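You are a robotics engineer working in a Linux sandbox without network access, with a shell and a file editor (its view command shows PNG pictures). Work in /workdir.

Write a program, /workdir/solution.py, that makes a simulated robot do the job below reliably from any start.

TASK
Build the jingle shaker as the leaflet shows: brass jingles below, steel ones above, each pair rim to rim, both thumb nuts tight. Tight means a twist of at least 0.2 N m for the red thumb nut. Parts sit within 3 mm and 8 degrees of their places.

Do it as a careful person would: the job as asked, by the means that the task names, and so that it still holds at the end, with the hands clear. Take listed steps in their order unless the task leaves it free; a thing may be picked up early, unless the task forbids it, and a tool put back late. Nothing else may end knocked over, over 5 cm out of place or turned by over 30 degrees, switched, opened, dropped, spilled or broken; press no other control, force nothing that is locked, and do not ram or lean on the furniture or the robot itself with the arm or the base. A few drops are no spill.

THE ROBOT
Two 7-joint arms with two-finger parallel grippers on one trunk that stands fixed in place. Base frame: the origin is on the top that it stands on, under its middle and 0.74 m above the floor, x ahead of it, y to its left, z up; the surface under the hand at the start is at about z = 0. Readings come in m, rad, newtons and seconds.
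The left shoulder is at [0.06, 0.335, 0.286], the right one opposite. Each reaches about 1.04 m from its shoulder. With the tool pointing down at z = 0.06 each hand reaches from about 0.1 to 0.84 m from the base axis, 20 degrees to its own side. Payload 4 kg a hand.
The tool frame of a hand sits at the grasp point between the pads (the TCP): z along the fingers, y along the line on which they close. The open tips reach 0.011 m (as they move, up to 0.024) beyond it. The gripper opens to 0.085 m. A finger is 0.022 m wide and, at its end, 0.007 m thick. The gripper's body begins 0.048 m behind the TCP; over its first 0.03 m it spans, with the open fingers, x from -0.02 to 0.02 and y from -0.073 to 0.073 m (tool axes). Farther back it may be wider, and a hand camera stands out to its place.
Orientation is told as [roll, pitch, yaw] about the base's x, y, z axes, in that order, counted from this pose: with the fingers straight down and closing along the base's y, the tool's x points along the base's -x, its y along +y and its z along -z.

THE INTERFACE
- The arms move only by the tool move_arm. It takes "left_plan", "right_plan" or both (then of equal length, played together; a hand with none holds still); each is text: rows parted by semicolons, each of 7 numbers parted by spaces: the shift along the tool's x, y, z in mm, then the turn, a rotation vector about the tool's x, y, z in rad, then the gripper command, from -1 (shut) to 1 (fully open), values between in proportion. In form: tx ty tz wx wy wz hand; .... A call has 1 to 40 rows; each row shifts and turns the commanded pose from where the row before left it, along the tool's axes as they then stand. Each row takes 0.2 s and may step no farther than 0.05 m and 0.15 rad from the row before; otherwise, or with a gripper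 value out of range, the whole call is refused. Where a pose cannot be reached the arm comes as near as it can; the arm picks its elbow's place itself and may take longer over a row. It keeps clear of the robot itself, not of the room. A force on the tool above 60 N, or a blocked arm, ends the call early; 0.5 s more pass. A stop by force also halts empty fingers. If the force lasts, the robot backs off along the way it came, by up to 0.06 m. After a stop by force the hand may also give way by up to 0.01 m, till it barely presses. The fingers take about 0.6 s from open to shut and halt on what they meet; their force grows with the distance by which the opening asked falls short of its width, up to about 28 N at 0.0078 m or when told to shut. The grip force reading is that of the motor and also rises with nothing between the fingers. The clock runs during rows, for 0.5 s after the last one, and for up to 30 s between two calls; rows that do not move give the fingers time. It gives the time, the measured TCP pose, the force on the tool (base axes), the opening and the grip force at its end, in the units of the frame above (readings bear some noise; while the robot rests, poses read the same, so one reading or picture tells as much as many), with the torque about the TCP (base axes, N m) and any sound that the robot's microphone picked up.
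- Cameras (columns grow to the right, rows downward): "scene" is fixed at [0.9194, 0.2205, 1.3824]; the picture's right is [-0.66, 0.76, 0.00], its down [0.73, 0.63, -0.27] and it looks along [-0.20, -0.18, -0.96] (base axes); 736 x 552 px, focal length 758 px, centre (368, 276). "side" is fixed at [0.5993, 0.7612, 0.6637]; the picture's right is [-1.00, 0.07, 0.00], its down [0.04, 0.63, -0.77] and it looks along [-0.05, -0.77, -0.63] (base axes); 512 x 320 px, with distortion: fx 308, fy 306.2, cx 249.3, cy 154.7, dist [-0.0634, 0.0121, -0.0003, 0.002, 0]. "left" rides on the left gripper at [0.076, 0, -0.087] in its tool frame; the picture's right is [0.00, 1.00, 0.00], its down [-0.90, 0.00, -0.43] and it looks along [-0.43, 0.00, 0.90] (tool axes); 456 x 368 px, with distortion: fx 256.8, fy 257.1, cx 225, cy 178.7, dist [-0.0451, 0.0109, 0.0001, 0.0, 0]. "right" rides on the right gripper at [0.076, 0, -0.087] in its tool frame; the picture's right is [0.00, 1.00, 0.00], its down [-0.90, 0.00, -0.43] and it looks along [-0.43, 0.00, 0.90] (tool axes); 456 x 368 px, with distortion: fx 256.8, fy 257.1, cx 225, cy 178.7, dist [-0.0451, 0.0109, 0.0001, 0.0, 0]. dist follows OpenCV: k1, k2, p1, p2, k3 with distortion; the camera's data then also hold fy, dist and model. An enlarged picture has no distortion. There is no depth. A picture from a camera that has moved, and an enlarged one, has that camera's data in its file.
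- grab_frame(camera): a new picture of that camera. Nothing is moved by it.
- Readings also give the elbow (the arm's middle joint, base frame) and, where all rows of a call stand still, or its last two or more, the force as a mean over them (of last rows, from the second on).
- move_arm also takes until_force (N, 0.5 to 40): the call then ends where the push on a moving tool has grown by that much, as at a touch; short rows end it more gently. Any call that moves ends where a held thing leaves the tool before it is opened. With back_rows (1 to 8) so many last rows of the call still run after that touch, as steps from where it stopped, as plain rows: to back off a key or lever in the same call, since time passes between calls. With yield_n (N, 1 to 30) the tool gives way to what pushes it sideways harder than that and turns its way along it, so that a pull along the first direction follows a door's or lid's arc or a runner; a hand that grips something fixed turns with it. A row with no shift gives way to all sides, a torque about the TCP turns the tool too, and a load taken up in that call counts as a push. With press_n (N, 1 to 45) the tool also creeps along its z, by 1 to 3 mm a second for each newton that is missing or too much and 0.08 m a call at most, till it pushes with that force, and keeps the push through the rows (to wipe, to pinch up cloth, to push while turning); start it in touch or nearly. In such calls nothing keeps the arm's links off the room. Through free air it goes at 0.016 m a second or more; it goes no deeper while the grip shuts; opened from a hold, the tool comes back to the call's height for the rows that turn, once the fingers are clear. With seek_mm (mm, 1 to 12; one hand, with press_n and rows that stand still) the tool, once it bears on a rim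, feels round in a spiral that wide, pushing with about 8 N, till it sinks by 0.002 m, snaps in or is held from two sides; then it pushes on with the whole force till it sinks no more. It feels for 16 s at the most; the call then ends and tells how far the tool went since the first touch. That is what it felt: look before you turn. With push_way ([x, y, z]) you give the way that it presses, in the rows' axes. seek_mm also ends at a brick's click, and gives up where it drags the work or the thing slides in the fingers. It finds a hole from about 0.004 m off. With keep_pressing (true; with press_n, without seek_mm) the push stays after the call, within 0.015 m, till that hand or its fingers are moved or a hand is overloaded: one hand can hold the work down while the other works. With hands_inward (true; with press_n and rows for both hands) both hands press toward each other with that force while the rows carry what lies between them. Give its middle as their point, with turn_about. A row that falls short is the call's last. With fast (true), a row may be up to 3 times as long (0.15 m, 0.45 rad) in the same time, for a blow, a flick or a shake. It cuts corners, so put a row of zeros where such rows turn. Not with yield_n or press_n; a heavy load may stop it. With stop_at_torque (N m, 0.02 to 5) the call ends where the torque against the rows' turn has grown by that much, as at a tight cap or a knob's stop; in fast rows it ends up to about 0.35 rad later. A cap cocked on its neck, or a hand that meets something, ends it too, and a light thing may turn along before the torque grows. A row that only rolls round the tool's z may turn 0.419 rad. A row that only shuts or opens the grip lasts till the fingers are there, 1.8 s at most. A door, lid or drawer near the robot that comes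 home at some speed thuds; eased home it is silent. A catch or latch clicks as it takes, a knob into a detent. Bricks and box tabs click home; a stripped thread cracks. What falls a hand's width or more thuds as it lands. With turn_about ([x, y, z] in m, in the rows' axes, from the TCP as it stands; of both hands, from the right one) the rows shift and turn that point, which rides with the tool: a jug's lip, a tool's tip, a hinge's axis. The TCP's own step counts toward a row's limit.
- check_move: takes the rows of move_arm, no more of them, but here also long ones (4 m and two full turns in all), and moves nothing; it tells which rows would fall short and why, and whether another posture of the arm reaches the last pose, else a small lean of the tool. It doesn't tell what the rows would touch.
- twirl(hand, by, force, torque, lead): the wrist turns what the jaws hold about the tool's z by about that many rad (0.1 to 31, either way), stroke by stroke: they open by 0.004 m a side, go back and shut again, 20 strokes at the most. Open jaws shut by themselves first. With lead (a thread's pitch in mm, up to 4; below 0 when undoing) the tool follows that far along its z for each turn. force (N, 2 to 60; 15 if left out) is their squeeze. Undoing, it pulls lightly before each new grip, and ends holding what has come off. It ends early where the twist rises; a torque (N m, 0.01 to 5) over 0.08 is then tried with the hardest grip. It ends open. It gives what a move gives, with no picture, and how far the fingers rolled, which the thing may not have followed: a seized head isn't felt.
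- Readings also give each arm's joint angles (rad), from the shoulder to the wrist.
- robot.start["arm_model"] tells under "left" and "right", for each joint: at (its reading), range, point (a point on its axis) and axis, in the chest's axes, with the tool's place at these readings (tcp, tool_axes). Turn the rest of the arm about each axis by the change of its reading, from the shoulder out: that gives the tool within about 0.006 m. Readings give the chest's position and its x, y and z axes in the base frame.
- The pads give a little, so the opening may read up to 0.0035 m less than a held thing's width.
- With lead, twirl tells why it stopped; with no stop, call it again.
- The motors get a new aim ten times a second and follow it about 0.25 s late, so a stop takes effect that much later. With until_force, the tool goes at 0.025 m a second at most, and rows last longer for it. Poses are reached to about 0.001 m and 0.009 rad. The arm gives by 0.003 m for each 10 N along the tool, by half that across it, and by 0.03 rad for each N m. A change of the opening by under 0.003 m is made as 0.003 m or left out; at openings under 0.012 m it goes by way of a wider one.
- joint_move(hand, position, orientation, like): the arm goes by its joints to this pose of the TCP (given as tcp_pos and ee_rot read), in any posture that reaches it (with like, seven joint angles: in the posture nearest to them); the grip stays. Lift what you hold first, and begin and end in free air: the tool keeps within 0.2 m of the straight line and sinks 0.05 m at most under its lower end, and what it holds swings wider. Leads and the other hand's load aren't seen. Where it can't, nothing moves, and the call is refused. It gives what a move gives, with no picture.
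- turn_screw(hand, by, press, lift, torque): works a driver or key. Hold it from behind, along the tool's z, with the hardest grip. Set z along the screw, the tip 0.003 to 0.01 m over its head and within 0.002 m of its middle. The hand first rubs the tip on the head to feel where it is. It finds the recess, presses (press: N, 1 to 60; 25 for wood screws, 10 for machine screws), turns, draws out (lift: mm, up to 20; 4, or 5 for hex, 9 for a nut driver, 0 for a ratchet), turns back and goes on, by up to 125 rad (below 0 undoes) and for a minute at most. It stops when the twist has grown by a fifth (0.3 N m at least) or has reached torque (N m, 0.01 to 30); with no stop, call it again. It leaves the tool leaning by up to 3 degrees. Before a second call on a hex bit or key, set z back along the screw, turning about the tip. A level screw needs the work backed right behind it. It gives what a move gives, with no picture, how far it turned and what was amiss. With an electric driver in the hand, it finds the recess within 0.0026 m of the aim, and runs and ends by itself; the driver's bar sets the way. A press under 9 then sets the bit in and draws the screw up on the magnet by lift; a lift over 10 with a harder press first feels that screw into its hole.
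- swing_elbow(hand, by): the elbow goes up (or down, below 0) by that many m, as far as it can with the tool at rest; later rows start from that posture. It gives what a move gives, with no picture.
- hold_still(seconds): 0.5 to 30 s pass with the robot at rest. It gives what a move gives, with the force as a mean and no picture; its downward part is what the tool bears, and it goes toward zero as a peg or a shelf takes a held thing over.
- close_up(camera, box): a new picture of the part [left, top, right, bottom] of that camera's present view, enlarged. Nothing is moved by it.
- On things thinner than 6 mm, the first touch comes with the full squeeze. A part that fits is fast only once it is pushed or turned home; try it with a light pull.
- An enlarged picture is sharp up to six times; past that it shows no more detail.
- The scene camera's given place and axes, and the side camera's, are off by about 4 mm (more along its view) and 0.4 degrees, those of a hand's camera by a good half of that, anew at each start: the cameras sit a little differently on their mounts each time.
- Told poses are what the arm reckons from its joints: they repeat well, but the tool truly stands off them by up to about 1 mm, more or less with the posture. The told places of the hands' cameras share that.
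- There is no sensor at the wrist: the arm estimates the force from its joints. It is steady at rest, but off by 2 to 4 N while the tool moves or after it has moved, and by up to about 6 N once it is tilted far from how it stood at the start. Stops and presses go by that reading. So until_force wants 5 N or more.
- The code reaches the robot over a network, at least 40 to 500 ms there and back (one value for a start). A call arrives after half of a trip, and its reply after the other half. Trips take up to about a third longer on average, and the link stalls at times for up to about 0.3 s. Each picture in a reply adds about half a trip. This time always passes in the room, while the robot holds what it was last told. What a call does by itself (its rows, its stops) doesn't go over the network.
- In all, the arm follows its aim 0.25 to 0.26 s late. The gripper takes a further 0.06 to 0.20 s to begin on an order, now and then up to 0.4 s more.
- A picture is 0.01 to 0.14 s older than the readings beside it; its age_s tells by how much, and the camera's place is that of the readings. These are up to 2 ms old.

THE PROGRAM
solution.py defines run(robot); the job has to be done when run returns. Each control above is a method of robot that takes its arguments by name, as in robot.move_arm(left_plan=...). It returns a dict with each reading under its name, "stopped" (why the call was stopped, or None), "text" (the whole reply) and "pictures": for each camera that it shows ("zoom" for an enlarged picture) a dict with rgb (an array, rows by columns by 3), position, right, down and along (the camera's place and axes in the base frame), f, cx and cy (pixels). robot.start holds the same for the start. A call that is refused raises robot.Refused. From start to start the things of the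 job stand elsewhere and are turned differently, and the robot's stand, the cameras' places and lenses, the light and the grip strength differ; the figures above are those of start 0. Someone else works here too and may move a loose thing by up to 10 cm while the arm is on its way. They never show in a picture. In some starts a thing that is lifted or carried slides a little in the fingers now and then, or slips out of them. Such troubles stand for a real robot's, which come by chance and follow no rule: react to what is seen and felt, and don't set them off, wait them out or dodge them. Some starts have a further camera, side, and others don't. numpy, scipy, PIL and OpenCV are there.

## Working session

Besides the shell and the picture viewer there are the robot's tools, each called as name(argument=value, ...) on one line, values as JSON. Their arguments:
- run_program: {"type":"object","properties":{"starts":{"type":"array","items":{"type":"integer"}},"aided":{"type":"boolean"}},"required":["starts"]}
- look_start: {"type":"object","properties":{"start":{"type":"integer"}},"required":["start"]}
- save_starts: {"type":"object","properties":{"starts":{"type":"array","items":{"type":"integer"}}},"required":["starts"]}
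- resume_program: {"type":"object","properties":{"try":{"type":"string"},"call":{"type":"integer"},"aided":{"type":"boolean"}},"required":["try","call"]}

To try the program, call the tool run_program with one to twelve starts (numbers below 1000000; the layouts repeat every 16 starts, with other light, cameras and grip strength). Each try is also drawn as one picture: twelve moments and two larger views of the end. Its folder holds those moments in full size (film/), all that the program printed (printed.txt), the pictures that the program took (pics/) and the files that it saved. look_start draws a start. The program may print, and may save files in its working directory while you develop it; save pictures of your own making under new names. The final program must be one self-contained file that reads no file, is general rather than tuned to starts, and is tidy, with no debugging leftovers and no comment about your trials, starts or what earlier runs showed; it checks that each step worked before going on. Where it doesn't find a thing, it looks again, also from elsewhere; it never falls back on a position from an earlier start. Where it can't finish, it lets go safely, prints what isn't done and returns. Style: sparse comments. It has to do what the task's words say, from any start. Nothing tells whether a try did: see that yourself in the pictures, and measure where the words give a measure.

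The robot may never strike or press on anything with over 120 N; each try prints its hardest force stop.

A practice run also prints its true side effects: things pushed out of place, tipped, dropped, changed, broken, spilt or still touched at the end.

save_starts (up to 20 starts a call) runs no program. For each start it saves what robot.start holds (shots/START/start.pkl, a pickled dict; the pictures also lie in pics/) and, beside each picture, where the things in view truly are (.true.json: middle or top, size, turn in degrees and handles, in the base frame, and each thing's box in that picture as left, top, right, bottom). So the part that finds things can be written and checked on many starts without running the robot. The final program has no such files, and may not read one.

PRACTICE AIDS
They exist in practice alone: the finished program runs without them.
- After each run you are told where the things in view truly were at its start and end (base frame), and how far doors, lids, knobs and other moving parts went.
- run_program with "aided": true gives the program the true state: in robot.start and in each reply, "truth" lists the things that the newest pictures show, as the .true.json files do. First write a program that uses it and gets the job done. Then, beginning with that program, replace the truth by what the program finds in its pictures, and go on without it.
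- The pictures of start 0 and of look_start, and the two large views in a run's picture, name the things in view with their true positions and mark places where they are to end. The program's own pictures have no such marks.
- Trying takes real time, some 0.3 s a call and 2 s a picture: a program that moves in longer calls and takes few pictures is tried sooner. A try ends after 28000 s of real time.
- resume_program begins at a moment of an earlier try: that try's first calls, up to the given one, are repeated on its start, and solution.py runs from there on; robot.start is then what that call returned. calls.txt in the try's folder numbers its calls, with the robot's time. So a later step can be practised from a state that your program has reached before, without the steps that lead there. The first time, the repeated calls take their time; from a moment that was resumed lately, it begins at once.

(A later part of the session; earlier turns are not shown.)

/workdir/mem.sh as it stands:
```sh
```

```bash
cd /workdir && cat src/i_job.py
```

```text
class Job(Bench):
    def goal(self, seat):
        return seat.carried(self.frame.p, self.frame.R)

    def berth(self, arm, goal, hold, steady=0.1):
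        """Cost and hand pose for letting go of a held part at a goal."""
        floor = 0.0 if goal.kind == "rail" else goal.p[2] - goal.shape.below
        obstacles = self.obstacles(arm, neighbour=False)
        return rank(arm, alike(goal), hold, grip_width(hold) + 0.008, obstacles, floor, steady=steady)

    def grasp(self, arm, part, hold, steady=0.1):
        obstacles = self.obstacles(arm, part, neighbour=False)
        return rank(arm, alike(part), hold, grip_width(part) + part.shape.gap, obstacles, floor_under(part), True, steady)

    def way(self, part, goal, pitches=(0.0, 0.17, -0.17, 0.33, -0.33, 0.5)):
        """The cheapest way to take a part to a goal: its cost, the arm and the hold."""
        ways = []
        offsets = (0.0, 0.03, -0.03, 0.06, -0.06) if part.kind == "rail" else (0.0,)
        for arm, pitch, offset in itertools.product(self.arms, (0.2, 0.3) if lies_flat(part) else pitches, offsets):
            cost = 4 * min(pitch ** 2, 0.5) + 400 * offset ** 2
            if all(cost < known[0] for known in ways):
                hold = holding(part, pitch, offset)
                for step, p, R in (self.grasp(arm, part, hold), self.berth(arm, goal, hold)):
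                    cost += step + self.clash(arm, p, R)
                ways.append((cost, arm, hold))
        return min(ways, key=lambda way: way[0])

    def free_spots(self, part):
        """Poses for a part on the bare table, near the middle and apart from each other."""
        room = ndimage.distance_transform_edt(self.bare) * CELL
        for ball in self.obstacles(self.arms[0], neighbour=False):
            near = np.abs(GRID[:, 0, 0] - ball[0]) < 0.2
            room[near] = np.minimum(room[near], np.linalg.norm(GRID[near] - ball[:2], axis=-1) - ball[3])
        merit = np.minimum(room, part.shape.half[0] + 0.05) - 0.1 * np.linalg.norm(GRID - [0.52, 0.0], axis=-1)
        spots = []
        for _ in range(5):
            cell = np.unravel_index(merit.argmax(), merit.shape)
            spots.append(part.placed(np.r_[GRID[cell], part.shape.below], self.frame.R))
            merit[np.linalg.norm(GRID - GRID[cell], axis=-1) < 0.07] = -1
        return spots

    def next_carry(self, part, goal):
        """The arm and hold for a part's next carry, and a spot on the table if it can't go straight to its goal."""
        cost, arm, hold = self.way(part, goal)
        LOG.say("way", cost, arm.name, hold.p, hold.tilt)  # dev
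        if cost < 10:
            return arm, hold, None
        spots, steep = self.free_spots(part), (1.0, 1.15, -0.55, -0.7)
        if part.kind == "spacer" and part.tilt > 1.2 and not part.laid:
            lying = [(spot.placed(spot.p * FLAT + 0.01 * UP + 0.013 * across(heading(a)), turn(-np.pi / 2 * heading(a))), spot)
                     for spot in spots for a in np.arange(6) * np.pi / 6]
            relays = [(self.way(*pair, steep)[0], self.way(part, pair[0], (1.57,)), pair[0]) for pair in lying]
        else:
            pitches = (0.0, 0.33, -0.33, 0.6) + (steep if part.tilt > 0.6 else ())
            relays = [(self.way(spot, goal)[0], self.way(part, spot, pitches), spot) for spot in spots]
        onward, way, spot = min(relays, key=lambda relay: relay[0] + relay[1][0])
        LOG.say("relay", way[0], onward, way[1].name, way[2].p, way[2].tilt, spot.p, spot.R[:, 2])  # dev
        if min(cost, way[0]) > 2 * HOPELESS:
            raise Setback("the %s cannot be reached" % part.kind)
        return (arm, hold, None) if cost < way[0] + onward + 5 else (*way[1:], spot)

    def inspect(self, rough, seat):
        """Looks closely at a thing from the survey and puts what is found in its place."""
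        distance, span = (0.3, 0.03) if rough.kind == "rail" else (0.21, 0.014)
        costs = [vantage(arm, rough.middle, distance, self.obstacles(arm, neighbour=False))[0]
                 + 10 * size(rough.p - arm.shoulder) for arm in self.arms]
        self.loose.remove(rough)
        if min(costs) > 3 * HOPELESS:
            return None
        arm = self.arms[int(np.argmin(costs))]
        self.look(arm, rough.middle, distance)
        view = arm.photo(rough.middle, rough.shape.half[0] + span + 0.005)
        part = locate(view, rough, span)
        LOG.fit("inspect", part, view, rough)  # dev
        if part.score < 0.55:
            return None
        part.colour, part.checked, part.laid = paint_of(view, part), True, rough.laid
        self.loose = [old for old in self.loose if old.colour != part.colour or size(old.middle - part.middle) > 0.012]
        self.loose.append(part)
        return part if (part.kind, part.colour) == (seat.kind, seat.colour) else None

    def fetch(self, seat):
        """A loose part of the kind that a seat takes."""
        def doubt(part):
            return (1.0 if part.checked and part.kind != seat.kind else 0.0) + max(0.62 - part.score, 0)

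        for effort, limit in enumerate((0.0, 0.15, 1.5)):
            if effort:
                self.survey(effort == 2)
            rough = [part for part in self.loose if part.colour == seat.colour and doubt(part) <= limit]
            rough.sort(key=lambda part: 10 * doubt(part) + size(part.p - self.frame.p) - 0.2 * part.checked)
            for each in rough[:8]:
                part = self.inspect(each, seat) if each in self.loose else None
                if part:
                    return part
        raise Setback("no %s %s is to be found" % (seat.colour, seat.kind))

    def pick(self, arm, part, hold):
        _, p, R = self.grasp(arm, part, hold)
        self.make_room(arm, p, R)
        arm.opening = grip_width(part) + part.shape.gap
        self.travel(arm, p + 0.04 * UP, R, part)
        arm.go(p + 0.04 * UP, R, rest=1)
        view = arm.photo(part.middle, part.shape.half[0] + 0.014)
        self.loose.remove(part)
        seen = find_again(view, part, 0.005)
        LOG.fit("before pick", seen, view, part)  # dev
        if seen.score < 0.5:
            raise Setback("the %s is not where it was" % part.kind)
        part = seen.placed(R=turn(swing(seen.R[:, 2], UP)) @ seen.R) if seen.tilt < 0.04 else seen
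        _, p, R = self.grasp(arm, part, hold, steady=5.0)
        if lies_flat(part):
            p = self.pinch(arm, part, hold, p, R)
        else:
            arm.go(p + 0.03 * UP, R, 0.01)
            arm.go(p, R, 0.005, rest=1, touch=True, until_force=12)
            if arm.stopped or arm.p[2] > p[2] + 0.0025:
                self.rests = np.vstack([self.rests, self.snag(arm)])
                raise Setback("the fingers met something beside the %s" % part.kind)
            arm.jaws(0.0)
        if abs(arm.width - grip_width(part)) > 0.0035:
            raise Setback("the fingers did not close on the %s" % part.kind)
        arm.held = hold.placed(hold.p + (part.within(p, R).middle - hold.middle) * [1, 0, 1])
        arm.go(arm.aim_p + 0.02 * UP, step=0.006)

    def snag(self, arm):
        """Obstacles that stand for whatever the fingertips have met."""
        tips = [[0.0, side * (arm.width / 2 + 0.005), tip_reach(arm.width)] for side in (-1, 1)]
        return balls(arm.p + np.array(tips) @ arm.R.T, 0.0)

    def pinch(self, arm, part, hold, p, R):
        """Catches a dome that lies flat with the pads' lower corners, pressed down and closed lightly."""
        p = np.r_[p[:2], hand_pose(part.placed(np.r_[part.p[:2], floor_under(part) + 0.0006], R @ hold.R), hold)[0][2]]
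        arm.go(p + 0.015 * UP, R, 0.01)
        arm.jaws(0.0475)
        arm.settle(p + 0.003 * UP, R)
        arm.go(p - 0.003 * UP, R, 0.002, rest=2, touch=True)
        arm.jaws(0.0433)
        arm.go(p + 0.004 * UP, R, 0.002, touch=True)
        if arm.squeeze < 1.5:
            raise Setback("the fingers slid over the dome")
        return p

    def see_hold(self, arm, view):
        guess = arm.held.carried(arm.p, arm.R)
        part = find_held(view, guess, arm.R)
        LOG.fit("hold", part, view, guess)  # dev
        if part.score < 0.4:
            raise Setback("the %s does not show in the hand" % part.kind)
        arm.held = part.within(arm.p, arm.R)
        return size(part.p - guess.p), size(part.R[:, 2] - guess.R[:, 2])

    def put_down(self, arm, goal=None):
        """Sets what the arm holds on the bare table."""
        goal = goal or min(self.free_spots(arm.held), key=lambda spot: self.berth(arm, spot, arm.held)[0])
        _, p, R = self.berth(arm, goal, arm.held)
        self.make_room(arm, p, R)
        self.travel(arm, p + 0.03 * UP, R)
        arm.go(p + 0.03 * UP, R, rest=1)
        with contextlib.suppress(Setback):
            self.see_hold(arm, arm.photo(arm.held.carried(arm.p, arm.R).middle, arm.held.shape.half[0] + 0.014))
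        _, p, R = self.berth(arm, goal, arm.held, steady=5.0)
        arm.go(p + 0.01 * UP, R, 0.01)
        arm.go(p + 0.0003 * UP, R, 0.003, rest=1, touch=True, until_force=10)
        part = arm.held.carried(arm.p, arm.R).placed(score=1.0)
        part.laid = True
        self.let_go(arm)
        self.loose.append(part)

    def let_go(self, arm):
        arm.held = None
        arm.jaws(min(arm.width + 0.009, 0.085))
        self.rise(arm)

    def rise(self, arm):
        height = SAFE + lowest(arm.aim_R, envelope(arm.width, arm.held))
        if arm.aim_p[2] < height - 0.002:
            arm.go(np.r_[arm.aim_p[:2], height], step=0.014, rest=1)

    def sight(self, arm, seat):
        """From just beside the post, measures both the frame and the part in the hand."""
        for _ in range(3):
            cost, p, R = self.berth(arm, self.goal(seat), arm.held, steady=1.0)
            if cost > HOPELESS:
                self.put_down(arm)
                raise Setback("the %s cannot be put on as it is held" % seat.kind)
            self.make_room(arm, p, R)
            back, side = unit(R[:, 0] * FLAT), unit(R[:, 1] * FLAT)
            p = np.r_[p[:2], SAFE + lowest(R, envelope(arm.width, arm.held))]
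            offsets = [0.04 * back + k * 0.045 * side + 0.035 * UP for k in (-1, 1)] if seat.kind == "rail" else [-0.027 * back]
            p = min((p + offset for offset in offsets), key=lambda q: arm.strain(q, R) + size(q - arm.shoulder))
            self.travel(arm, p, R)
            arm.go(p, R, rest=1)
            before, wide = self.frame, arm.photo()
            try:
                self.frame = self.sight_frame(wide.without([arm.held.carried(arm.p, arm.R).hull(0.002)]))
            except Setback:
                self.survey()
                continue
            if size(self.frame.world(0.1 * X) - before.world(0.1 * X)) + size(self.frame.p - before.p) > 0.012:
                continue
            if seat.kind == "rail":
                self.see_hold(arm, wide)
                tip = self.frame.world(BOLTS[int(self.frame.R[:, 0] @ back > 0)] * X + BOLT_TOP * UP)
                close = arm.photo(tip, 0.025)
            else:
                tip = self.frame.world(seat.p * FLAT + post_top(seat) * UP)
                close = arm.photo(0.35 * tip + 0.65 * arm.held.carried(arm.p, arm.R).middle, seat.shape.half[0] + 0.012)
                self.see_hold(arm, close)
            views = [view.without([arm.held.carried(arm.p, arm.R).hull(0.001)]) for view in (wide, close)]
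            self.frame = refine(views, self.frame, **ON_TABLE)
            LOG.fit("post", self.frame, views[1], before)  # dev
            return
        raise Setback("the frame is not to be seen from the hand")

    def thread(self, arm, seat, nudge):
        """Lowers the held part over the tip of its post; tells whether it went on."""
        _, p, R = self.berth(arm, self.goal(seat), arm.held, steady=5.0)
        mouth = p[2] + (R @ arm.held.p)[2] + (0.0042 if seat.kind == "dome" else -seat.shape.below)
        level = np.r_[p[:2], p[2] + post_top(seat) - mouth] + nudge
        depth = {"nut": 0.004, "rail": 0.006}.get(seat.kind, 0.008)
        arm.go(np.r_[level[:2], arm.aim_p[2]], R, 0.02)
        arm.settle(level + 0.003 * UP, R, 0.01)
        arm.go(level - depth * UP, R, 0.002, rest=1, touch=True, until_force=14)
        if seat.kind == "rail" and not arm.stopped:
            # A closing spiral centres the bolts in the holes, so the rail passes the ledge where their threads end.
            spiral = [(level - depth * UP + 0.00007 * k * heading(k * np.pi / 4), R) for k in range(31, 0, -1)]
            depth = 0.019
            arm.play(spiral + arm.path(spiral[-1], (level - depth * UP, R), 0.002), touch=True, until_force=14)
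        blocked = arm.stopped or arm.p[2] > level[2] - depth + 0.0017
        part = arm.held.carried(arm.p, arm.R)
        shift, swung = self.see_hold(arm, arm.photo(part.middle, seat.shape.half[0] + 0.01))
        if blocked or shift > 0.002 or swung > (0.03 if seat.kind == "rail" else 0.1):
            LOG.say("NOT ON", blocked, shift, swung)  # dev
            self.rise(arm)
            return False
        if seat.kind != "nut":
            height = max(p[2] + 0.0005, post_top(seat) + 0.0015 - 0.048)
            arm.go(np.r_[level[:2], height], R, 0.005, rest=1, touch=True, until_force=14)
            if arm.p[2] > height + 0.004:
                LOG.say("STUCK", arm.p[2] - height)  # dev
                self.rise(arm)
                return False
        return True

    def is_seated(self, arm, seat, looks=(None, 0.9)):
        """Whether a seat is filled, judged from where the hand stands and then from elsewhere."""
        for roll in looks:
            if roll is not None:
                self.look(arm, self.goal(seat).middle, 0.28 if seat.kind == "rail" else 0.2, roll)
                self.frame = self.sight_frame(arm.photo())
            goal = self.goal(seat)
            view = arm.photo(goal.middle, seat.shape.half[0] + 0.012)
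            part = find_again(view, goal, 0.003)
            LOG.fit("seat", part, view, goal)  # dev
            if seat.kind == "dome":
                cup = find_again(view, Body("cup", goal.p - 0.0006 * UP), 0.003)
                LOG.fit("  rival", cup, None, goal)  # dev
                part = best([part, cup])
            level = part.tilt < 0.14 and abs(part.R[2, 0]) * part.shape.half[0] < 0.003
            if part.kind == seat.kind and part.score > 0.45 and size(part.p - goal.p) < 0.004 and level:
                return True
        return False

    def mount(self, seat):
        """Brings one part to its seat."""
        if self.unsure and self.is_seated(self.unsure, seat, (0.0, 0.9)):
            return
        self.unsure = None
        for _ in range(4):
            part = self.fetch(seat)
            arm, hold, spot = self.next_carry(part, self.goal(seat))
            self.pick(arm, part, hold)
            if spot is None:
                break
            self.put_down(arm, spot)
        else:
            raise Setback("the %s is out of reach" % seat.kind)
        for attempt in range(6):
            self.sight(arm, seat)
            self.unsure = arm
            if self.thread(arm, seat, 0.0008 * heading(1.7 * attempt) * (attempt > 1)):
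                self.let_go(arm)
                if self.is_seated(arm, seat):
                    return
                raise Setback("the %s is not in its place" % seat.kind)
        raise Setback("the %s does not go on" % seat.kind)

    def stances(self, seat, handholds):
        """The arm that best turns a nut and its pose, and where and how the other hand steadies the frame."""
        nut, options = self.goal(seat), []
        sweep_of_camera = balls(line(nut.p + 0.15 * UP, nut.p + 0.23 * UP, 3)[0], 0.125)
        for arm in self.arms:
            helper = self.other(arm)
            cost, p, R = rank(arm, alike(nut), holding(nut, 0.0), 0.04, self.obstacles(arm, neighbour=False), 0.0)
            obstacles = np.vstack([self.obstacles(helper, neighbour=False), sweep_of_camera, arm.spheres(p, R)])
            for (order, handhold), pitch in itertools.product(enumerate(handholds), (0.0, 0.2, -0.2, 0.4, -0.4)):
                body = self.goal(handhold)
                more, q, S = rank(helper, alike(body), holding(body, pitch), grip_width(body) + body.shape.gap, obstacles, 0.0)
                near = over(-gap_between(arm.spheres(p, R), helper.spheres(q, S)), -0.08, 0.04)
                options.append((cost + more + near + pitch ** 2 + 8 * order, arm, (p, R), handhold, (q, S)))
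        LOG.say("stances", sorted((round(float(o[0]), 1), o[1].name, o[3].kind) for o in options)[:3])  # dev
        return min(options, key=lambda option: option[0])[1:]

    def reach_round(self, arm, seat, p, R):
        """Brings the open fingers round a nut on its bolt, or round the handle; gives the hand's place."""
        goal = self.goal(seat)
        arm.opening = grip_width(seat) + seat.shape.gap
        self.travel(arm, p + 0.03 * UP, R)
        arm.go(p + 0.03 * UP, R, rest=1)
        if seat.kind == "nut":
            p = p + self.see_nut(arm, seat).p - goal.p
        arm.go(p + 0.018 * UP, R, 0.01)
        arm.go(p, R, 0.004, rest=1, touch=True, until_force=12)
        if arm.stopped or arm.p[2] > p[2] + 0.003:
            raise Setback("the fingers met something at the %s" % seat.kind)
        return p

    def see_nut(self, arm, seat):
        goal = self.goal(seat)
        view = arm.photo(goal.middle, 0.032)
        nut = best(find_again(view, goal.placed(np.r_[goal.p[:2], z]), 0.012) for z in (0.105, 0.1085, 0.112))
        LOG.fit("nut", nut, view, goal)  # dev
        if nut.score < 0.45:
            raise Setback("the nut is not where it was")
        seat.p[2] = nut.p[2]
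        return nut

    def stroke(self, arm, p, R, start, by, step, torque):
        """Rolls the open hand to a start angle, grips the nut and turns it."""
        arm.opening = grip_width(SEATS[-1]) + 0.009
        back = start - rotvec(R.T @ arm.aim_R)[2]
        arm.play(arm.rolled(back) + [(p, R @ turn(UP * start))], touch=True)
        clear = arm.clearance()
        arm.opening = 0.0
        arm.play(arm.rolled(by, step), touch=True, stop_at_torque=torque)
        if arm.width < grip_width(SEATS[-1]) - 0.004:
            raise Setback("the fingers lost the nut")
        return clear, arm.clearance()

    def run_down(self, arm, p, R, travel):
        """Turns a nut until it resists; the strokes grow as long as the swinging elbow stays clear."""
        ends, turned = np.array([-0.4, 0.4]), 0.0
        while turned * LEAD < travel + 0.0006:
            clear = self.stroke(arm, p - min(turned * LEAD, travel) * UP, R, ends[0], ends[1] - ends[0], 0.41, TIGHT)
            if arm.stopped:
                break
            turned += ends[1] - ends[0]
            ends = np.clip(ends + [-0.4, 0.4] * (np.array(clear) > 0.04), -1.2, 1.2)

    def wrench(self, arm, p, R):
        """Short slow strokes with the hardest grip; gives the greatest twist that the nut withstood."""
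        twists = []
        for by in (0.7, 0.3, 0.2, 0.4, 0.25, 0.5, 0.15):
            self.stroke(arm, p, R, -by / 2, by, 0.08, 2.2 * TIGHT)
            stopped, held = arm.stopped, arm.torque[2]
            arm.jaws(arm.width + 0.009)
            twists.append(1.7 * TIGHT if stopped else held - arm.torque[2])
            if len(twists) > 1 and not 0.4 * TIGHT < max(twists) < 1.15 * TIGHT:
                break
        LOG.say("NOTE twists", np.array(twists))  # dev
        return max(twists)

    def tighten(self, seat, handholds):
        arm = self.stances(seat, handholds)[0]
        self.look(arm, self.frame.world(0.05 * UP), 0.26)
        self.frame = self.sight_frame(arm.photo(self.frame.world(0.05 * UP), 0.15))
        arm, (p, R), handhold, helper_pose = self.stances(seat, handholds)
        helper, offset = self.other(arm), p - self.goal(seat).p
        self.park(arm)
        self.reach_round(helper, handhold, *helper_pose)
        helper.jaws(0.0)
        for _ in range(3):
            p = self.reach_round(arm, seat, self.goal(seat).p + offset, R)
            travel = max(seat.p[2] - NUT_HOME, 0.0)
            self.run_down(arm, p, R, travel)
            twist = self.wrench(arm, p - travel * UP, R)
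            if twist > 0.4 * TIGHT:
                break
        arm.go(arm.aim_p + 0.035 * UP, step=0.014, rest=1)
        nut = self.see_nut(arm, seat)
        self.let_go(helper)
        if twist < TIGHT or nut.p[2] > NUT_HOME + 0.002:
            raise Setback("the nut is not tight")

    def free_hands(self):
        """Lets go of the frame, and sets down what is still held."""
        for arm in self.arms:
            arm.read(self.robot.hold_still(seconds=0.5))
            arm.rebase()
            if arm.held and arm.width < grip_width(arm.held) - 0.005:
                arm.held = None
            if not arm.held and arm.squeeze > 0.8:
                arm.jaws(min(max(arm.opening, arm.width + 0.008), 0.085))
            self.rise(arm)
        for arm in self.arms:
            if arm.held:
                self.put_down(arm)

    def persist(self, step, *args, tries=7):
        for attempt in range(tries):
            try:
                if attempt:
                    self.free_hands()
                    self.survey()
                return step(*args)
            except (Setback, self.robot.Refused) as trouble:
                last = trouble
                print("Setback:", trouble)
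        raise Setback(last)

    def prepare(self):
        self.wake()
        self.survey()
        for arm in self.arms[::-1]:
            self.calibrate(arm)
        self.align_scene()

    def build(self):
        self.persist(self.prepare)
        for seat in SEATS[len(self.stack):]:
            LOG.state(self)  # dev
            LOG.say("=== SEAT", len(self.stack), seat.colour, seat.kind, seat.p, "t", LOG.t)  # dev
            self.unsure = None
            self.persist(self.mount, seat)
            self.stack.append(seat.placed(seat.p.copy()))
        far, near = self.stack[-2:]
        for nut, handholds in ((near, [far]), (far, [HANDLE, near])):
            LOG.say("=== TIGHTEN t", LOG.t); LOG.state(self)  # dev
            with contextlib.suppress(Setback):
                self.persist(self.tighten, nut, handholds, tries=3)
                self.tight += 1

    def leave(self):
        self.free_hands()
        for arm in self.arms:
            self.park(arm)


def post_top(seat):
    return PIN_TOP if seat.kind in ("cup", "dome") else BOLT_TOP


def run(robot):
    job = Job(robot)
    with contextlib.suppress(Setback):
        job.build()
    for _ in range(3):
        with contextlib.suppress(Setback, robot.Refused):
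            job.leave()
            break
    missing = ["%s %s" % (seat.colour, seat.kind) for seat in SEATS[len(job.stack):]]
    if missing or job.tight < 2:
        print("Not done. Parts not put on: %s. Nuts not tight: %d." % (", ".join(missing) or "none", 2 - job.tight))
    else:
        print("The shaker is built and both nuts are tight.")
```

```bash
cd /workdir && ls runs | tail -12 && ls runs/017_start11 && ps aux | head -20 && cat mem.sh && sed -n 630,760p runs/017_start11/printed.txt | cut -c1-260
```

```text
015_start26
015_start3
015_start6
016_start6
017_start0
017_start1
017_start11
017_start12
017_start2
017_start4
017_start5
017_start8
calls.txt
film
film.png
log.pkl
pics
printed.txt
solution.py
state_00_60.pkl
state_01_96.pkl
state_02_129.pkl
state_03_165.pkl
state_04_195.pkl
state_05_226.pkl
state_06_259.pkl
state_07_293.pkl
state_08_405.pkl
state_09_443.pkl
state_10_476.pkl
state_11_507.pkl
state_12_540.pkl
state_13_573.pkl
state_14_604.pkl
state_15_639.pkl
state_16_671.pkl
state_17_700.pkl
state_18_736.pkl
state_19_795.pkl
USER       PID %CPU %MEM    VSZ   RSS TTY      STAT START   TIME COMMAND
root         1  0.2  0.3  65120 13376 ?        S<Ll Jan03   0:38 /process_api --firecracker-init --addr 0.0.0.0:2024 --max-ws-buffer-size 32768 --block-local-connections --log-vsock-port 5002 --control-vsock-port 5001 --listen-vsock-port 2024 --tcp-readiness-only --auth-required
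root         2  0.0  0.0      0     0 ?        S    Jan03   0:00 [kthreadd]
root         3  0.0  0.0      0     0 ?        S    Jan03   0:00 [pool_workqueue_release]
root         4  0.0  0.0      0     0 ?        I<   Jan03   0:00 [kworker/R-rcu_gp]
root         5  0.0  0.0      0     0 ?        I<   Jan03   0:00 [kworker/R-sync_wq]
root         6  0.0  0.0      0     0 ?        I<   Jan03   0:00 [kworker/R-kvfree_rcu_reclaim]
root         7  0.0  0.0      0     0 ?        I<   Jan03   0:00 [kworker/R-slub_flushwq]
root         8  0.0  0.0      0     0 ?        I<   Jan03   0:00 [kworker/R-netns]
root        10  0.0  0.0      0     0 ?        I<   Jan03   0:00 [kworker/0:0H-kblockd]
root        13  0.0  0.0      0     0 ?        I<   Jan03   0:00 [kworker/R-mm_percpu_wq]
root        14  0.0  0.0      0     0 ?        S    Jan03   0:00 [ksoftirqd/0]
root        15  0.0  0.0      0     0 ?        I    Jan03   0:00 [rcu_preempt]
root        16  0.0  0.0      0     0 ?        S    Jan03   0:00 [rcu_exp_par_gp_kthread_worker/0]
root        17  0.0  0.0      0     0 ?        S    Jan03   0:00 [rcu_exp_gp_kthread_worker]
root        18  0.0  0.0      0     0 ?        S    Jan03   0:00 [migration/0]
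root        19  0.0  0.0      0     0 ?        I<   Jan03   0:00 [kworker/R-vmap_drain]
root        20  0.0  0.0      0     0 ?        I<   Jan03   0:00 [kworker/R-vmap_drain_helpers]
root        21  0.0  0.0      0     0 ?        S    Jan03   0:00 [cpuhp/0]
root        22  0.0  0.0      0     0 ?        S    Jan03   0:00 [cpuhp/1]
  FIT post #138 frame None score 0.76 [510.1 -58.9  -0. ] d [ 0.4  0.2 -0. ] tilt 0.0 yaw -7.96
    l 720.3 [ 0.5094 -0.0585  0.1755] e [-0.6  0.3 -0.2] [4 1 1] F [-0.6 -1.5 -0.9] Tz -0.05 w 0.0318 31.1 q [ 0.5  0.8 -0.4  1.1  0.3  1.3 -0.7] ed 54 gap 115  
    l 722.1 [ 0.5102 -0.0586  0.1283] e [ 0.2  0.2 -0.5] [-2 -4  1] F [-0.4  0.4 -0.8] Tz 0.0 w 0.0318 30.6 q [ 0.5  0.9 -0.3  1.2  0.3  1.2 -0.7] ed 56 gap 112  
    l 724.0 [ 0.5104 -0.0589  0.1195] e [ 0.4 -0.1 -0.3] [-2 -4  1] F [ 0.7  0.2 -0.5] Tz -0.04 w 0.0318 30.4 q [ 0.5  0.9 -0.3  1.2  0.3  1.1 -0.8] ed 55 gap 111  
    l 732.2 [ 0.5099 -0.0588  0.1059] e [-0.1  0.  -0.9] [-2 -4  1] F [ 0.3 -0.8 -0.1] Tz -0.1 w 0.0318 30.6 q [ 0.6  0.9 -0.3  1.2  0.3  1.1 -0.8] ed 55 gap 110  
  FIT hold #139 rail green score 0.88 [510.  -59.2  91.5] d [ 0.  -0.3  0.4] tilt 0.5 yaw 172.05
    l 733.4 [ 0.5101 -0.0591  0.105 ] e [ 0.1 -0.3 -0.3] [-2 -4  1] F [ 1.  -0.4 -0.4] Tz -0.05 w 0.0318 30.3 q [ 0.6  0.9 -0.3  1.2  0.3  1.1 -0.8] ed 56 gap 110  
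    l 734.9 [ 0.5101 -0.0591  0.1049] e [ 0.1 -0.3 -0.4] [-2 -4  1] F [ 1.  -0.4  0.1] Tz -0.06 w 0.0414 0.0 q [ 0.6  0.9 -0.3  1.2  0.3  1.1 -0.8] ed 56 gap 110  
    l 736.3 [ 0.5103 -0.0591  0.1384] e [ 0.3 -0.3 -0.7] [-2 -4  1] F [-1.5 -0.5 -0.5] Tz -0.05 w 0.0414 0.0 q [ 0.6  0.8 -0.3  1.2  0.3  1.2 -0.7] ed 54 gap 113  
  FIT seat #140 rail green score 0.91 [510.1 -59.1  89.5] d [-0.  -0.4 -0.5] tilt 2.4 yaw -7.99
=== SEAT 18 red nut [-0.108   0.      0.1118] t 736.3
  travel left [0.5367 0.1691 0.147 ] cost 0.0 1
    l 738.6 [0.5369 0.1699 0.1472] e [0.2 0.8 0.2] [-3 -1  0] F [ 0.  -0.6 -0.8] Tz -0.12 w 0.0562 0.0 q [ 0.1  0.7 -0.4  1.5  0.3  1.  -0.2] ed 72 gap 137  
    l 739.6 [0.5369 0.1694 0.1468] e [ 0.2  0.3 -0.2] [-2  1  0] F [-0.2 -0.5 -1. ] Tz -0.13 w 0.0562 0.2 q [ 0.1  0.7 -0.4  1.5  0.3  1.  -0.2] ed 72 gap 137  
  FIT inspect #141 nut red score 0.76 [522.2 173.8  23.2] d [-0.2 -1.2 -4.3] tilt 0.5 
way 0.0229 left [0.     0.     0.0136] 0.0
  travel left [0.5221 0.1739 0.0768] cost 0.0 1
    l 741.4 [0.5224 0.1736 0.076 ] e [ 0.3 -0.3 -0.8] [ 1  7 -3] F [-0.7  0.7 -0.6] Tz 0.1 w 0.0396 0.0 q [ 0.1  0.7 -0.4  1.7  0.4  0.8 -0.2] ed 76 gap 136  
    l 742.4 [0.5225 0.1738 0.0763] e [ 0.4 -0.1 -0.5] [ 0  5 -3] F [-0.7  0.8 -0.6] Tz 0.1 w 0.0396 0.1 q [ 0.1  0.7 -0.4  1.7  0.4  0.8 -0.2] ed 76 gap 136  
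  FIT before pick #142 nut red score 0.74 [521.9 173.8  23.5] d [-0.3  0.   0.3] tilt 0.8 
    l 743.5 [0.5217 0.1737 0.0668] e [-0.2 -0.1 -0.3] [-3 -2 -2] F [-0.7 -0.1 -0.4] Tz -0.09 w 0.0396 0.1 q [ 0.1  0.7 -0.4  1.7  0.4  0.8 -0.3] ed 71 gap 136  
    l 745.5 [0.5212 0.1736 0.0366] e [-0.7 -0.2 -0.5] [-1 -3 -4] F [ 0.  -1.6 -0.9] Tz -0.11 w 0.0396 0.1 q [ 0.1  0.8 -0.3  1.7  0.4  0.7 -0.4] ed 70 gap 135  
    l 747.1 [0.5217 0.1738 0.0369] e [-0.2 -0.  -0.2] [-3 -2 -4] F [ 1.  -1.1 -1.1] Tz -0.12 w 0.0 22.2 q [ 0.1  0.8 -0.3  1.7  0.4  0.7 -0.4] ed 69 gap 135  
Setback: the fingers did not close on the nut
    l 749.6 [0.5216 0.1738 0.0368] e [ 0.   0.  -0.1] [ 2 -1  0] F [ 1.  -1.1 -1.1] Tz -0.13 w 0.0081 0.1 q [ 0.1  0.8 -0.3  1.7  0.4  0.7 -0.4] ed 70 gap 135  
    l 752.0 [0.522  0.1742 0.1409] e [ 0.4  0.4 -0.3] [0 0 0] F [-0.3 -0.2 -1.7] Tz -0.11 w 0.0081 0.0 q [ 0.1  0.6 -0.4  1.6  0.3  1.  -0.3] ed 67 gap 137  
  travel left [0.47 0.42 0.39] cost 0.0 1
    l 755.5 [0.4703 0.4185 0.3908] e [ 0.3 -1.5  0.8] [ 2 -2  0] F [-0.6 -0.2 -1.4] Tz -0.2 w 0.0081 0.1 q [-0.4  0.3 -0.3  1.3  0.1  1.6 -0.1] ed 26 gap 142  
survey False (0.9141226410865784, array([ 0.51, -0.06,  0.  ]), -0.11318530717958654) True
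loose red 0.87 (0.403 0.272); red 0.83 (0.558 0.267);
  travel left [0.5729 0.2675 0.147 ] cost 0.0 1
    l 764.3 [0.5721 0.2674 0.1464] e [-0.8 -0.1 -0.6] [-3  3  4] F [-0.4  0.9 -0.1] Tz -0.02 w 0.0562 0.1 q [-0.1  0.7 -0.3  1.5  0.2  1.  -0.3] ed 57 gap 138  
    l 765.3 [0.5723 0.2676 0.1468] e [-0.6  0.1 -0.2] [-3  3  4] F [0.2 0.  0.2] Tz -0.01 w 0.0562 0.1 q [-0.1  0.7 -0.3  1.5  0.2  1.  -0.3] ed 56 gap 138  
  FIT inspect #144 nut red score 0.80 [557.8 264.9  22.9] d [ 0.4 -2.6 -4.6] tilt 0.7 
way 0.0341 left [0.     0.     0.0136] 0.0
  travel left [0.5576 0.2649 0.0765] cost 0.0 1
    l 767.0 [0.5575 0.2651 0.0764] e [-0.1  0.2 -0.1] [4 5 0] F [ 0.1 -0.3 -0.7] Tz -0.11 w 0.0392 0.0 q [-0.1  0.7 -0.3  1.6  0.3  0.8 -0.4] ed 55 gap 137  
    l 768.0 [0.5575 0.2652 0.0769] e [-0.1  0.3  0.4] [4 5 0] F [ 0.1 -0.4 -0.9] Tz -0.15 w 0.0396 0.0 q [-0.1  0.7 -0.3  1.6  0.3  0.8 -0.4] ed 55 gap 137  
  FIT before pick #145 nut red score 0.75 [558.1 264.6  23.4] d [ 0.4 -0.3  0.5] tilt 0.7 
    l 769.3 [0.5573 0.2647 0.0668] e [-0.8  0.1 -0.2] [0 0 0] F [ 0.9 -0.4 -0.9] Tz -0.14 w 0.0392 0.0 q [-0.1  0.8 -0.3  1.6  0.3  0.8 -0.4] ed 57 gap 137  
    l 771.4 [0.5578 0.2649 0.0371] e [-0.3  0.3  0.1] [0 0 0] F [-0.4 -0.4 -0.1] Tz 0.07 w 0.0392 0.1 q [-0.   0.8 -0.3  1.6  0.3  0.7 -0.4] ed 55 gap 137  
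    l 772.8 [0.5579 0.2649 0.0373] e [-0.2  0.3  0.3] [0 0 0] F [-0.5 -0.3  0.2] Tz 0.07 w 0.0266 30.6 q [-0.   0.8 -0.3  1.6  0.3  0.7 -0.4] ed 55 gap 137  
    l 774.2 [0.5581 0.2645 0.0573] e [-0.  -0.1  0.3] [ 0 -2  0] F [-0.3 -1.  -1.3] Tz -0.18 w 0.0266 30.8 q [-0.   0.8 -0.3  1.6  0.3  0.8 -0.4] ed 55 gap 137  
  travel left [ 0.3763 -0.0473  0.1456] cost 0.0 1
    l 778.6 [ 0.3765 -0.0475  0.1451] e [ 0.2 -0.2 -0.5] [ 5  4 -2] F [ 0.5 -0.3 -1.1] Tz -0.16 w 0.0266 31.0 q [ 0.7  0.6 -0.3  1.6  0.2  1.  -1.2] ed 53 gap 122  
    l 779.6 [ 0.3767 -0.0476  0.1456] e [ 0.4 -0.3 -0. ] [ 5  4 -2] F [ 0.  -0.2 -1.5] Tz -0.18 w 0.0266 30.5 q [ 0.7  0.6 -0.3  1.6  0.2  1.  -1.2] ed 53 gap 122  
  FIT sight_frame #146 frame None score 0.81 [510.6 -59.5  -0. ] d [ 0.5 -0.6 -0. ] tilt 0.0 yaw -8.08
  FIT hold #147 nut red score 0.74 [376.8 -47.5 131.9] d [ 0.2 -0.  -0.1] tilt 0.3 
  FIT post #147 frame None score 0.84 [510.5 -59.3  -0. ] d [ 0.4 -0.4 -0. ] tilt 0.0 yaw -8.00
    l 781.4 [ 0.4033 -0.0446  0.1451] e [-0.2 -0.2 -0.5] [ 0 -1  1] F [-1.1  0.1 -1.7] Tz -0.02 w 0.0266 30.6 q [ 0.6  0.7 -0.3  1.5  0.2  1.  -1.1] ed 53 gap 121  
    l 782.6 [ 0.4038 -0.0444  0.1332] e [ 0.3 -0.   0.5] [ 0 -3  1] F [-0.5 -0.5 -1.6] Tz 0.09 w 0.0266 30.2 q [ 0.6  0.7 -0.3  1.5  0.2  1.  -1.1] ed 53 gap 120  
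    l 784.2 [ 0.404  -0.0447  0.128 ] e [ 0.5 -0.3  2.3] [ 0 -3  1] F [-0.3  0.2  2.4] Tz 0.22 w 0.0266 30.9 q [ 0.6  0.7 -0.3  1.5  0.2  1.  -1.1] ed 53 gap 119  
  FIT hold #148 nut red score 0.72 [404.3 -45.  115.2] d [ 0.3 -0.4  0.9] tilt 0.9 
NOT ON True 0.001 0.0124
    l 785.7 [ 0.404  -0.0444  0.1447] e [ 0.5 -0.  -0.6] [ 0 -3  3] F [-1.2 -0.7 -0.5] Tz -0.28 w 0.0266 30.8 q [ 0.6  0.7 -0.3  1.5  0.2  1.  -1.1] ed 53 gap 121  
  travel left [ 0.3766 -0.047   0.1454] cost 0.0 1
    l 786.8 [ 0.3773 -0.0472  0.1453] e [ 0.7 -0.2 -0.1] [2 4 5] F [ 0.7 -0.1 -0.8] Tz -0.14 w 0.0266 30.3 q [ 0.7  0.6 -0.3  1.6  0.2  1.  -1.2] ed 54 gap 122  
    l 787.8 [ 0.3774 -0.0472  0.1452] e [ 0.8 -0.2 -0.2] [2 4 5] F [ 0.7 -0.1 -0.8] Tz -0.14 w 0.0266 30.9 q [ 0.7  0.6 -0.3  1.6  0.2  1.  -1.2] ed 54 gap 121  
  FIT sight_frame #149 frame None score 0.81 [510.4 -59.7  -0. ] d [-0.1 -0.4 -0. ] tilt 0.0 yaw -8.10
  FIT hold #150 nut red score 0.74 [377.3 -47.3 131.8] d [-0.3  0.2 -0.6] tilt 0.8 
  FIT post #150 frame None score 0.80 [510.4 -59.1  -0. ] d [-0.   0.2 -0. ] tilt 0.0 yaw -7.81
    l 789.5 [ 0.4033 -0.0444  0.1455] e [-0.  -0.   0.1] [ 1  0 -1] F [-0.1 -0.5 -0.6] Tz 0.05 w 0.0266 30.5 q [ 0.6  0.7 -0.3  1.5  0.2  1.  -1.1] ed 51 gap 121  
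    l 790.6 [ 0.4035 -0.0443  0.1322] e [ 0.2  0.1 -0.2] [ 1 -4 -1] F [ 0.   0.9 -0.2] Tz 0.06 w 0.0266 31.0 q [ 0.6  0.7 -0.3  1.5  0.2  1.  -1.1] ed 52 gap 120  
    l 792.3 [ 0.4037 -0.0444  0.1252] e [ 0.4 -0.  -0.2] [ 1 -4 -1] F [ 0.  -0.6 -0.5] Tz 0.23 w 0.0266 31.2 q [ 0.6  0.7 -0.3  1.5  0.2  1.  -1.1] ed 51 gap 119  
  FIT hold #151 nut red score 0.72 [404.1 -45.  112.4] d [ 0.3 -0.5  0.6] tilt 0.9 
    l 793.9 [ 0.4038 -0.0445  0.1254] e [ 0.5 -0.1  0. ] [ 1 -4 -1] F [ 0.1 -0.6 -0.4] Tz 0.22 w 0.0355 0.2 q [ 0.6  0.7 -0.3  1.5  0.2  1.  -1.1] ed 52 gap 119  
    l 795.1 [ 0.4037 -0.0446  0.1405] e [ 0.4 -0.2  0.4] [ 1 -4 -1] F [-1.6 -0.3 -0.9] Tz 0.02 w 0.0359 0.0 q [ 0.6  0.7 -0.3  1.5  0.2  1.  -1.1] ed 51 gap 120  
  FIT seat #152 nut red score 0.73 [403.3 -44.7 110.5] d [-0.  -0.3 -1.3] tilt 1.1 
=== SEAT 19 red nut [0.108  0.     0.1118] t 795.1
  travel left [0.4179 0.2725 0.147 ] cost 0.0 1
    l 798.1 [0.4176 0.2733 0.1469] e [-0.3  0.8 -0.1] [-2  0 -2] F [-0.2 -0.1 -0.6] Tz 0.05 w 0.0559 0.1 q [-0.1  0.4 -0.3  2.   0.2  0.8 -0.3] ed 43 gap 140  
    l 799.1 [0.4176 0.273  0.1468] e [-0.3  0.5 -0.2] [-2  2  0] F [-0.2 -0.1 -0.5] Tz 0.04 w 0.0559 0.0 q [-0.1  0.4 -0.3  2.   0.2  0.8 -0.3] ed 43 gap 140  
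  FIT inspect #153 nut red score 0.80 [404.8 269.5  23.5] d [ 2.4 -3.1 -4. ] tilt 0.7 
way 1.4849 left [-0.0013  0.      0.0138] 2.8116
  travel left [0.4103 0.269  0.0764] cost 0.0 1
    l 801.4 [0.4102 0.2692 0.076 ] e [-0.1  0.2 -0.4] [5 2 1] F [-0.7  0.1  0.1] Tz -0.04 w 0.0389 0.0 q [-0.1  0.7 -0.3  1.8  0.2  1.  -0.3] ed 66 gap 138  
    l 802.4 [0.4103 0.2693 0.0767] e [-0.   0.3  0.3] [5 0 1] F [-0.8 -0.2  0.5] Tz -0.08 w 0.0389 0.1 q [-0.1  0.7 -0.3  1.8  0.2  1.  -0.3] ed 65 gap 138  
  FIT before pick #154 nut red score 0.71 [404.8 269.4  23.8] d [ 0.  -0.   0.3] tilt 0.7 
    l 803.7 [0.4101 0.2694 0.0666] e [-0.4 -0.   0.2] [2 0 1] F [ 0.   0.4 -0.2] Tz 0.13 w 0.0389 0.0 q [-0.1  0.7 -0.3  1.8  0.2  1.  -0.3] ed 63 gap 138  
    l 805.9 [0.4102 0.2694 0.0361] e [-0.3 -0.  -0.3] [ 2  0 -1] F [-0.4 -0.7 -1.3] Tz -0.03 w 0.0389 0.1 q [-0.1  0.8 -0.3  1.8  0.2  0.9 -0.3] ed 64 gap 137  
    l 807.5 [0.4103 0.2694 0.0363] e [-0.2 -0.  -0.1] [ 2 -2 -1] F [-0.3 -0.8 -0.9] Tz -0.02 w 0.0266 31.5 q [-0.1  0.8 -0.3  1.8  0.2  0.9 -0.3] ed 64 gap 137  
    l 808.9 [0.4099 0.2695 0.0564] e [-0.6  0.1 -0. ] [ 2 -2 -1] F [-1.4  0.6  0.2] Tz -0.13 w 0.0266 30.7 q [-0.1  0.7 -0.3  1.8  0.2  1.  -0.3] ed 63 gap 138  
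  travel left [ 0.6092 -0.0934  0.1528] cost 0.1 1
    l 813.6 [ 0.6094 -0.0932  0.1515] e [ 0.2  0.2 -1.3] [-2  1 -1] F [-1.  -0.2 -1. ] Tz -0.05 w 0.0266 31.0 q [ 0.5  1.1 -0.1  0.7 -0.2  1.4 -1.7] ed 16 gap 101  
    l 814.6 [ 0.6098 -0.0934  0.1517] e [ 0.6  0.  -1.1] [-2  1 -1] F [-1.3  0.2 -0.3] Tz 0.04 w 0.0266 30.5 q [ 0.5  1.1 -0.1  0.7 -0.2  1.4 -1.7] ed 16 gap 101  
  FIT sight_frame #155 frame None score 0.89 [510.6 -58.9  -0. ] d [ 0.1  0.2 -0. ] tilt 0.0 yaw -7.99
  FIT hold #156 nut red score 0.75 [608.5 -98.1 140.2] d [1.  0.6 1.2] tilt 1.1 
  FIT post #156 frame None score 0.93 [510.6 -58.8  -0. ] d [ 0.2  0.3 -0. ] tilt 0.0 yaw -8.00
    l 816.1 [ 0.6202 -0.0689  0.1519] e [ 0.8  0.3 -0.9] [-2  3  5] F [-0.5 -0.6 -0.4] Tz -0.05 w 0.0266 30.8 q [ 0.4  1.1 -0.1  0.6 -0.2  1.5 -1.6] ed 16 gap 103  
    l 817.5 [ 0.6195 -0.0697  0.1298] e [ 0.1 -0.5 -0.6] [-1  3  6] F [-0.7  0.8 -0.1] Tz -0.05 w 0.0266 30.8 q [ 0.4  1.1 -0.1  0.7 -0.2  1.4 -1.6] ed 17 gap 102  
    l 819.1 [ 0.62   -0.0694  0.1271] e [ 0.6 -0.2  3.7] [-1  1  5] F [-2.6  1.1  5.2] Tz -0.02 w 0.0266 31.3 q [ 0.4  1.1 -0.1  0.7 -0.2  1.4 -1.6] ed 18 gap 102  
  FIT hold #157 nut red score 0.71 [618.9 -72.8 114.6] d [ 0.7  1.3 -1.1] tilt 0.6 
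NOT ON True 0.0018 0.0109
    l 820.9 [ 0.6198 -0.0692  0.1534] e [ 0.4 -0.   0.1] [ 0 -3 -4] F [-1.   0.5 -4.5] Tz 0.0 w 0.0274 30.9 q [ 0.4  1.1 -0.1  0.6 -0.2  1.5 -1.6] ed 17 gap 103  
  travel left [ 0.6126 -0.0966  0.1533] cost 0.1 1
    l 822.3 [ 0.6129 -0.0967  0.1526] e [ 0.3 -0.1 -0.7] [ 1  4 -3] F [ 0.2  0.5 -3.6] Tz -0.19 w 0.0274 31.1 q [ 0.5  1.  -0.1  0.8 -0.3  1.3 -1.8] ed 15 gap 104  
    l 823.4 [ 0.6129 -0.0966  0.1524] e [ 0.3  0.  -0.9] [1 4 0] F [ 0.2  0.1 -4.7] Tz -0.24 w 0.0274 30.8 q [ 0.5  1.  -0.1  0.8 -0.3  1.3 -1.8] ed 15 gap 104  
  FIT sight_frame #158 frame None score 0.34 [502.2 -78.9  -0. ] d [ -8.4 -20.1  -0. ] tilt 0.0 yaw -7.02
  travel left [0.47 0.42 0.39] cost 0.1 1
    l 828.8 [0.4704 0.4199 0.3912] e [ 0.4 -0.1  1.2] [2 8 1] F [-0.1 -1.6 -6. ] Tz -0.05 w 0.0266 31.5 q [-0.3  0.3 -0.2  1.3  0.   1.6 -0. ] ed 15 gap 142  
survey False None False
  travel left [0.47 0.42 0.34] cost 0.0 1
    l 833.8 [0.4702 0.4191 0.3406] e [ 0.2 -0.9  0.6] [1 7 1] F [-0.2 -1.  -6. ] Tz 0.02 w 0.0266 30.9 q [-0.4  0.3 -0.2  1.4  0.1  1.4 -0. ] ed 20 gap 142  
  travel left [0.62 0.3  0.34] cost 0.0 1
    l 836.2 [0.6199 0.2993 0.3402] e [-0.1 -0.7  0.2] [ 2  5 -3] F [ 0.6 -0.4 -6.3] Tz 0.04 w 0.0263 30.2 q [-0.2  0.3 -0.3  1.5  0.1  0.9 -0.1] ed 29 gap 141  
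  travel left [0.56 0.05 0.34] cost 0.0 1
    l 838.9 [0.5606 0.0498 0.3401] e [ 0.6 -0.2  0.1] [1 2 1] F [ 0.3 -0.7 -5.3] Tz 0.03 w 0.0263 30.6 q [ 0.3  0.5 -0.4  1.3  0.2  1.2 -0.1] ed 50 gap 137  
  travel left [0.42 0.12 0.34] cost 0.0 1
    l 841.4 [0.4197 0.1199 0.3397] e [-0.3 -0.1 -0.3] [-2  1 -3] F [-1.  -0.3 -5.2] Tz 0.05 w 0.0263 30.4 q [ 0.2  0.3 -0.4  1.4  0.1  1.4 -0.1] ed 40 gap 139  
  travel left [0.47 0.42 0.39] cost 0.0 1
    l 844.5 [0.4694 0.4203 0.3909] e [-0.6  0.3  0.9] [ 6 -2  3] F [-0.4 -0.6 -6.3] Tz -0.1 w 0.0263 30.7 q [-0.3  0.3 -0.2  1.3  0.   1.6 -0. ] ed 14 gap 142  
  travel right [ 0.47 -0.42  0.34] cost 0.0 1
    r 845.7 [ 0.4704 -0.4201  0.3393] e [ 0.4 -0.1 -0.7] [ 0 -1  0] F [ 1.  -0.6  1.9] Tz 0.15 w 0.0562 0.1 q [-0.6  0.3 -0.6  1.4  0.2  1.4 -0.1] ed 51 gap 52  
  travel right [ 0.62 -0.3   0.34] cost 0.0 1
    r 848.1 [ 0.6206 -0.2995  0.3404] e [0.6 0.5 0.4] [ 4  0 -1] F [-1.2 -1.1  0.2] Tz 0.2 w 0.0562 0.1 q [-0.4  0.3 -0.6  1.5  0.3  0.9 -0.2] ed 61 gap 50  
  travel right [ 0.56 -0.05  0.34] cost 0.0 1
    r 850.3 [ 0.5601 -0.0497  0.3402] e [0.1 0.3 0.2] [ 1 -2 -1] F [ 0.  -0.4  0.7] Tz 0.0 w 0.0562 0.0 q [ 0.1  0.5 -0.7  1.3  0.4  1.2 -0.3] ed 86 gap 46  
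  travel right [ 0.42 -0.12  0.34] cost 0.0 1
    r 852.1 [ 0.4202 -0.1204  0.34  ] e [ 0.2 -0.4  0. ] [-1 -2  4] F [2.3 0.7 1.3] Tz 0.15 w 0.0562 0.0 q [-0.   0.3 -0.8  1.4  0.2  1.5 -0.2] ed 75 gap 48  
  travel right [ 0.47 -0.42  0.39] cost 0.0 1
    r 854.7 [ 0.4699 -0.4204  0.3896] e [-0.1 -0.4 -0.4] [ 3  3 -1] F [1.  0.6 1.9] Tz 0.04 w 0.0562 0.0 q [-0.6  0.3 -0.5  1.3  0.1  1.6 -0.1] ed 43 gap 52  
survey True None False
Setback: the frame is not to be seen
  travel left [0.4533 0.0393 0.0577] cost 0.0 1
    l 893.5 [0.4548 0.036  0.1147] e [ 1.5 -3.3 57. ] [ -7  -7 -10] F [-2.3  1.5  1.3] Tz -0.11 w 0.0263 30.7 q [ 0.3  0.8 -0.3  1.4 -0.1  1.2 -0.8] ed 50 gap 123 stopped in row 19 (left hand): the force on the tool passed its limit at 72 N (the reading 
Setback: stopped in row 19 (left hand): the force on the tool passed its limit at 72 N (the readings are from after the stop); the commanded pose is now the measured one
    l 896.2 [0.455  0.0368 0.1524] e [-0.1  0.4 -0.8] [ 1 -3  2] F [-1.7  0.3 -6. ] Tz -0.14 w 0.0263 31.1 q [ 0.3  0.8 -0.3  1.3 -0.1  1.3 -0.8] ed 47 gap 125  
  travel left [0.4533 0.0393 0.0577] cost 0.0 1
    l 901.2 [0.4559 0.0427 0.1151] e [ 2.6  3.4 57.4] [ 8 13 -6] F [-1.1  2.7  0.8] Tz 0.08 w 0.0263 31.3 q [ 0.3  0.8 -0.3  1.3 -0.1  1.2 -0.8] ed 46 gap 123 stopped in row 5 (left hand): the force on the tool passed its limit at 90 N (the readings 
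Setback: stopped in row 5 (left hand): the force on the tool passed its limit at 90 N (the readings are from after the stop); the commanded pose is now the measured one
    l 903.7 [0.4558 0.0417 0.1521] e [-0.1 -0.1 -1.4] [-6 -5  2] F [-0.8  0.9 -5.4] Tz -0.06 w 0.0263 30.5 q [ 0.3  0.8 -0.3  1.3 -0.1  1.3 -0.8] ed 44 gap 125  
```

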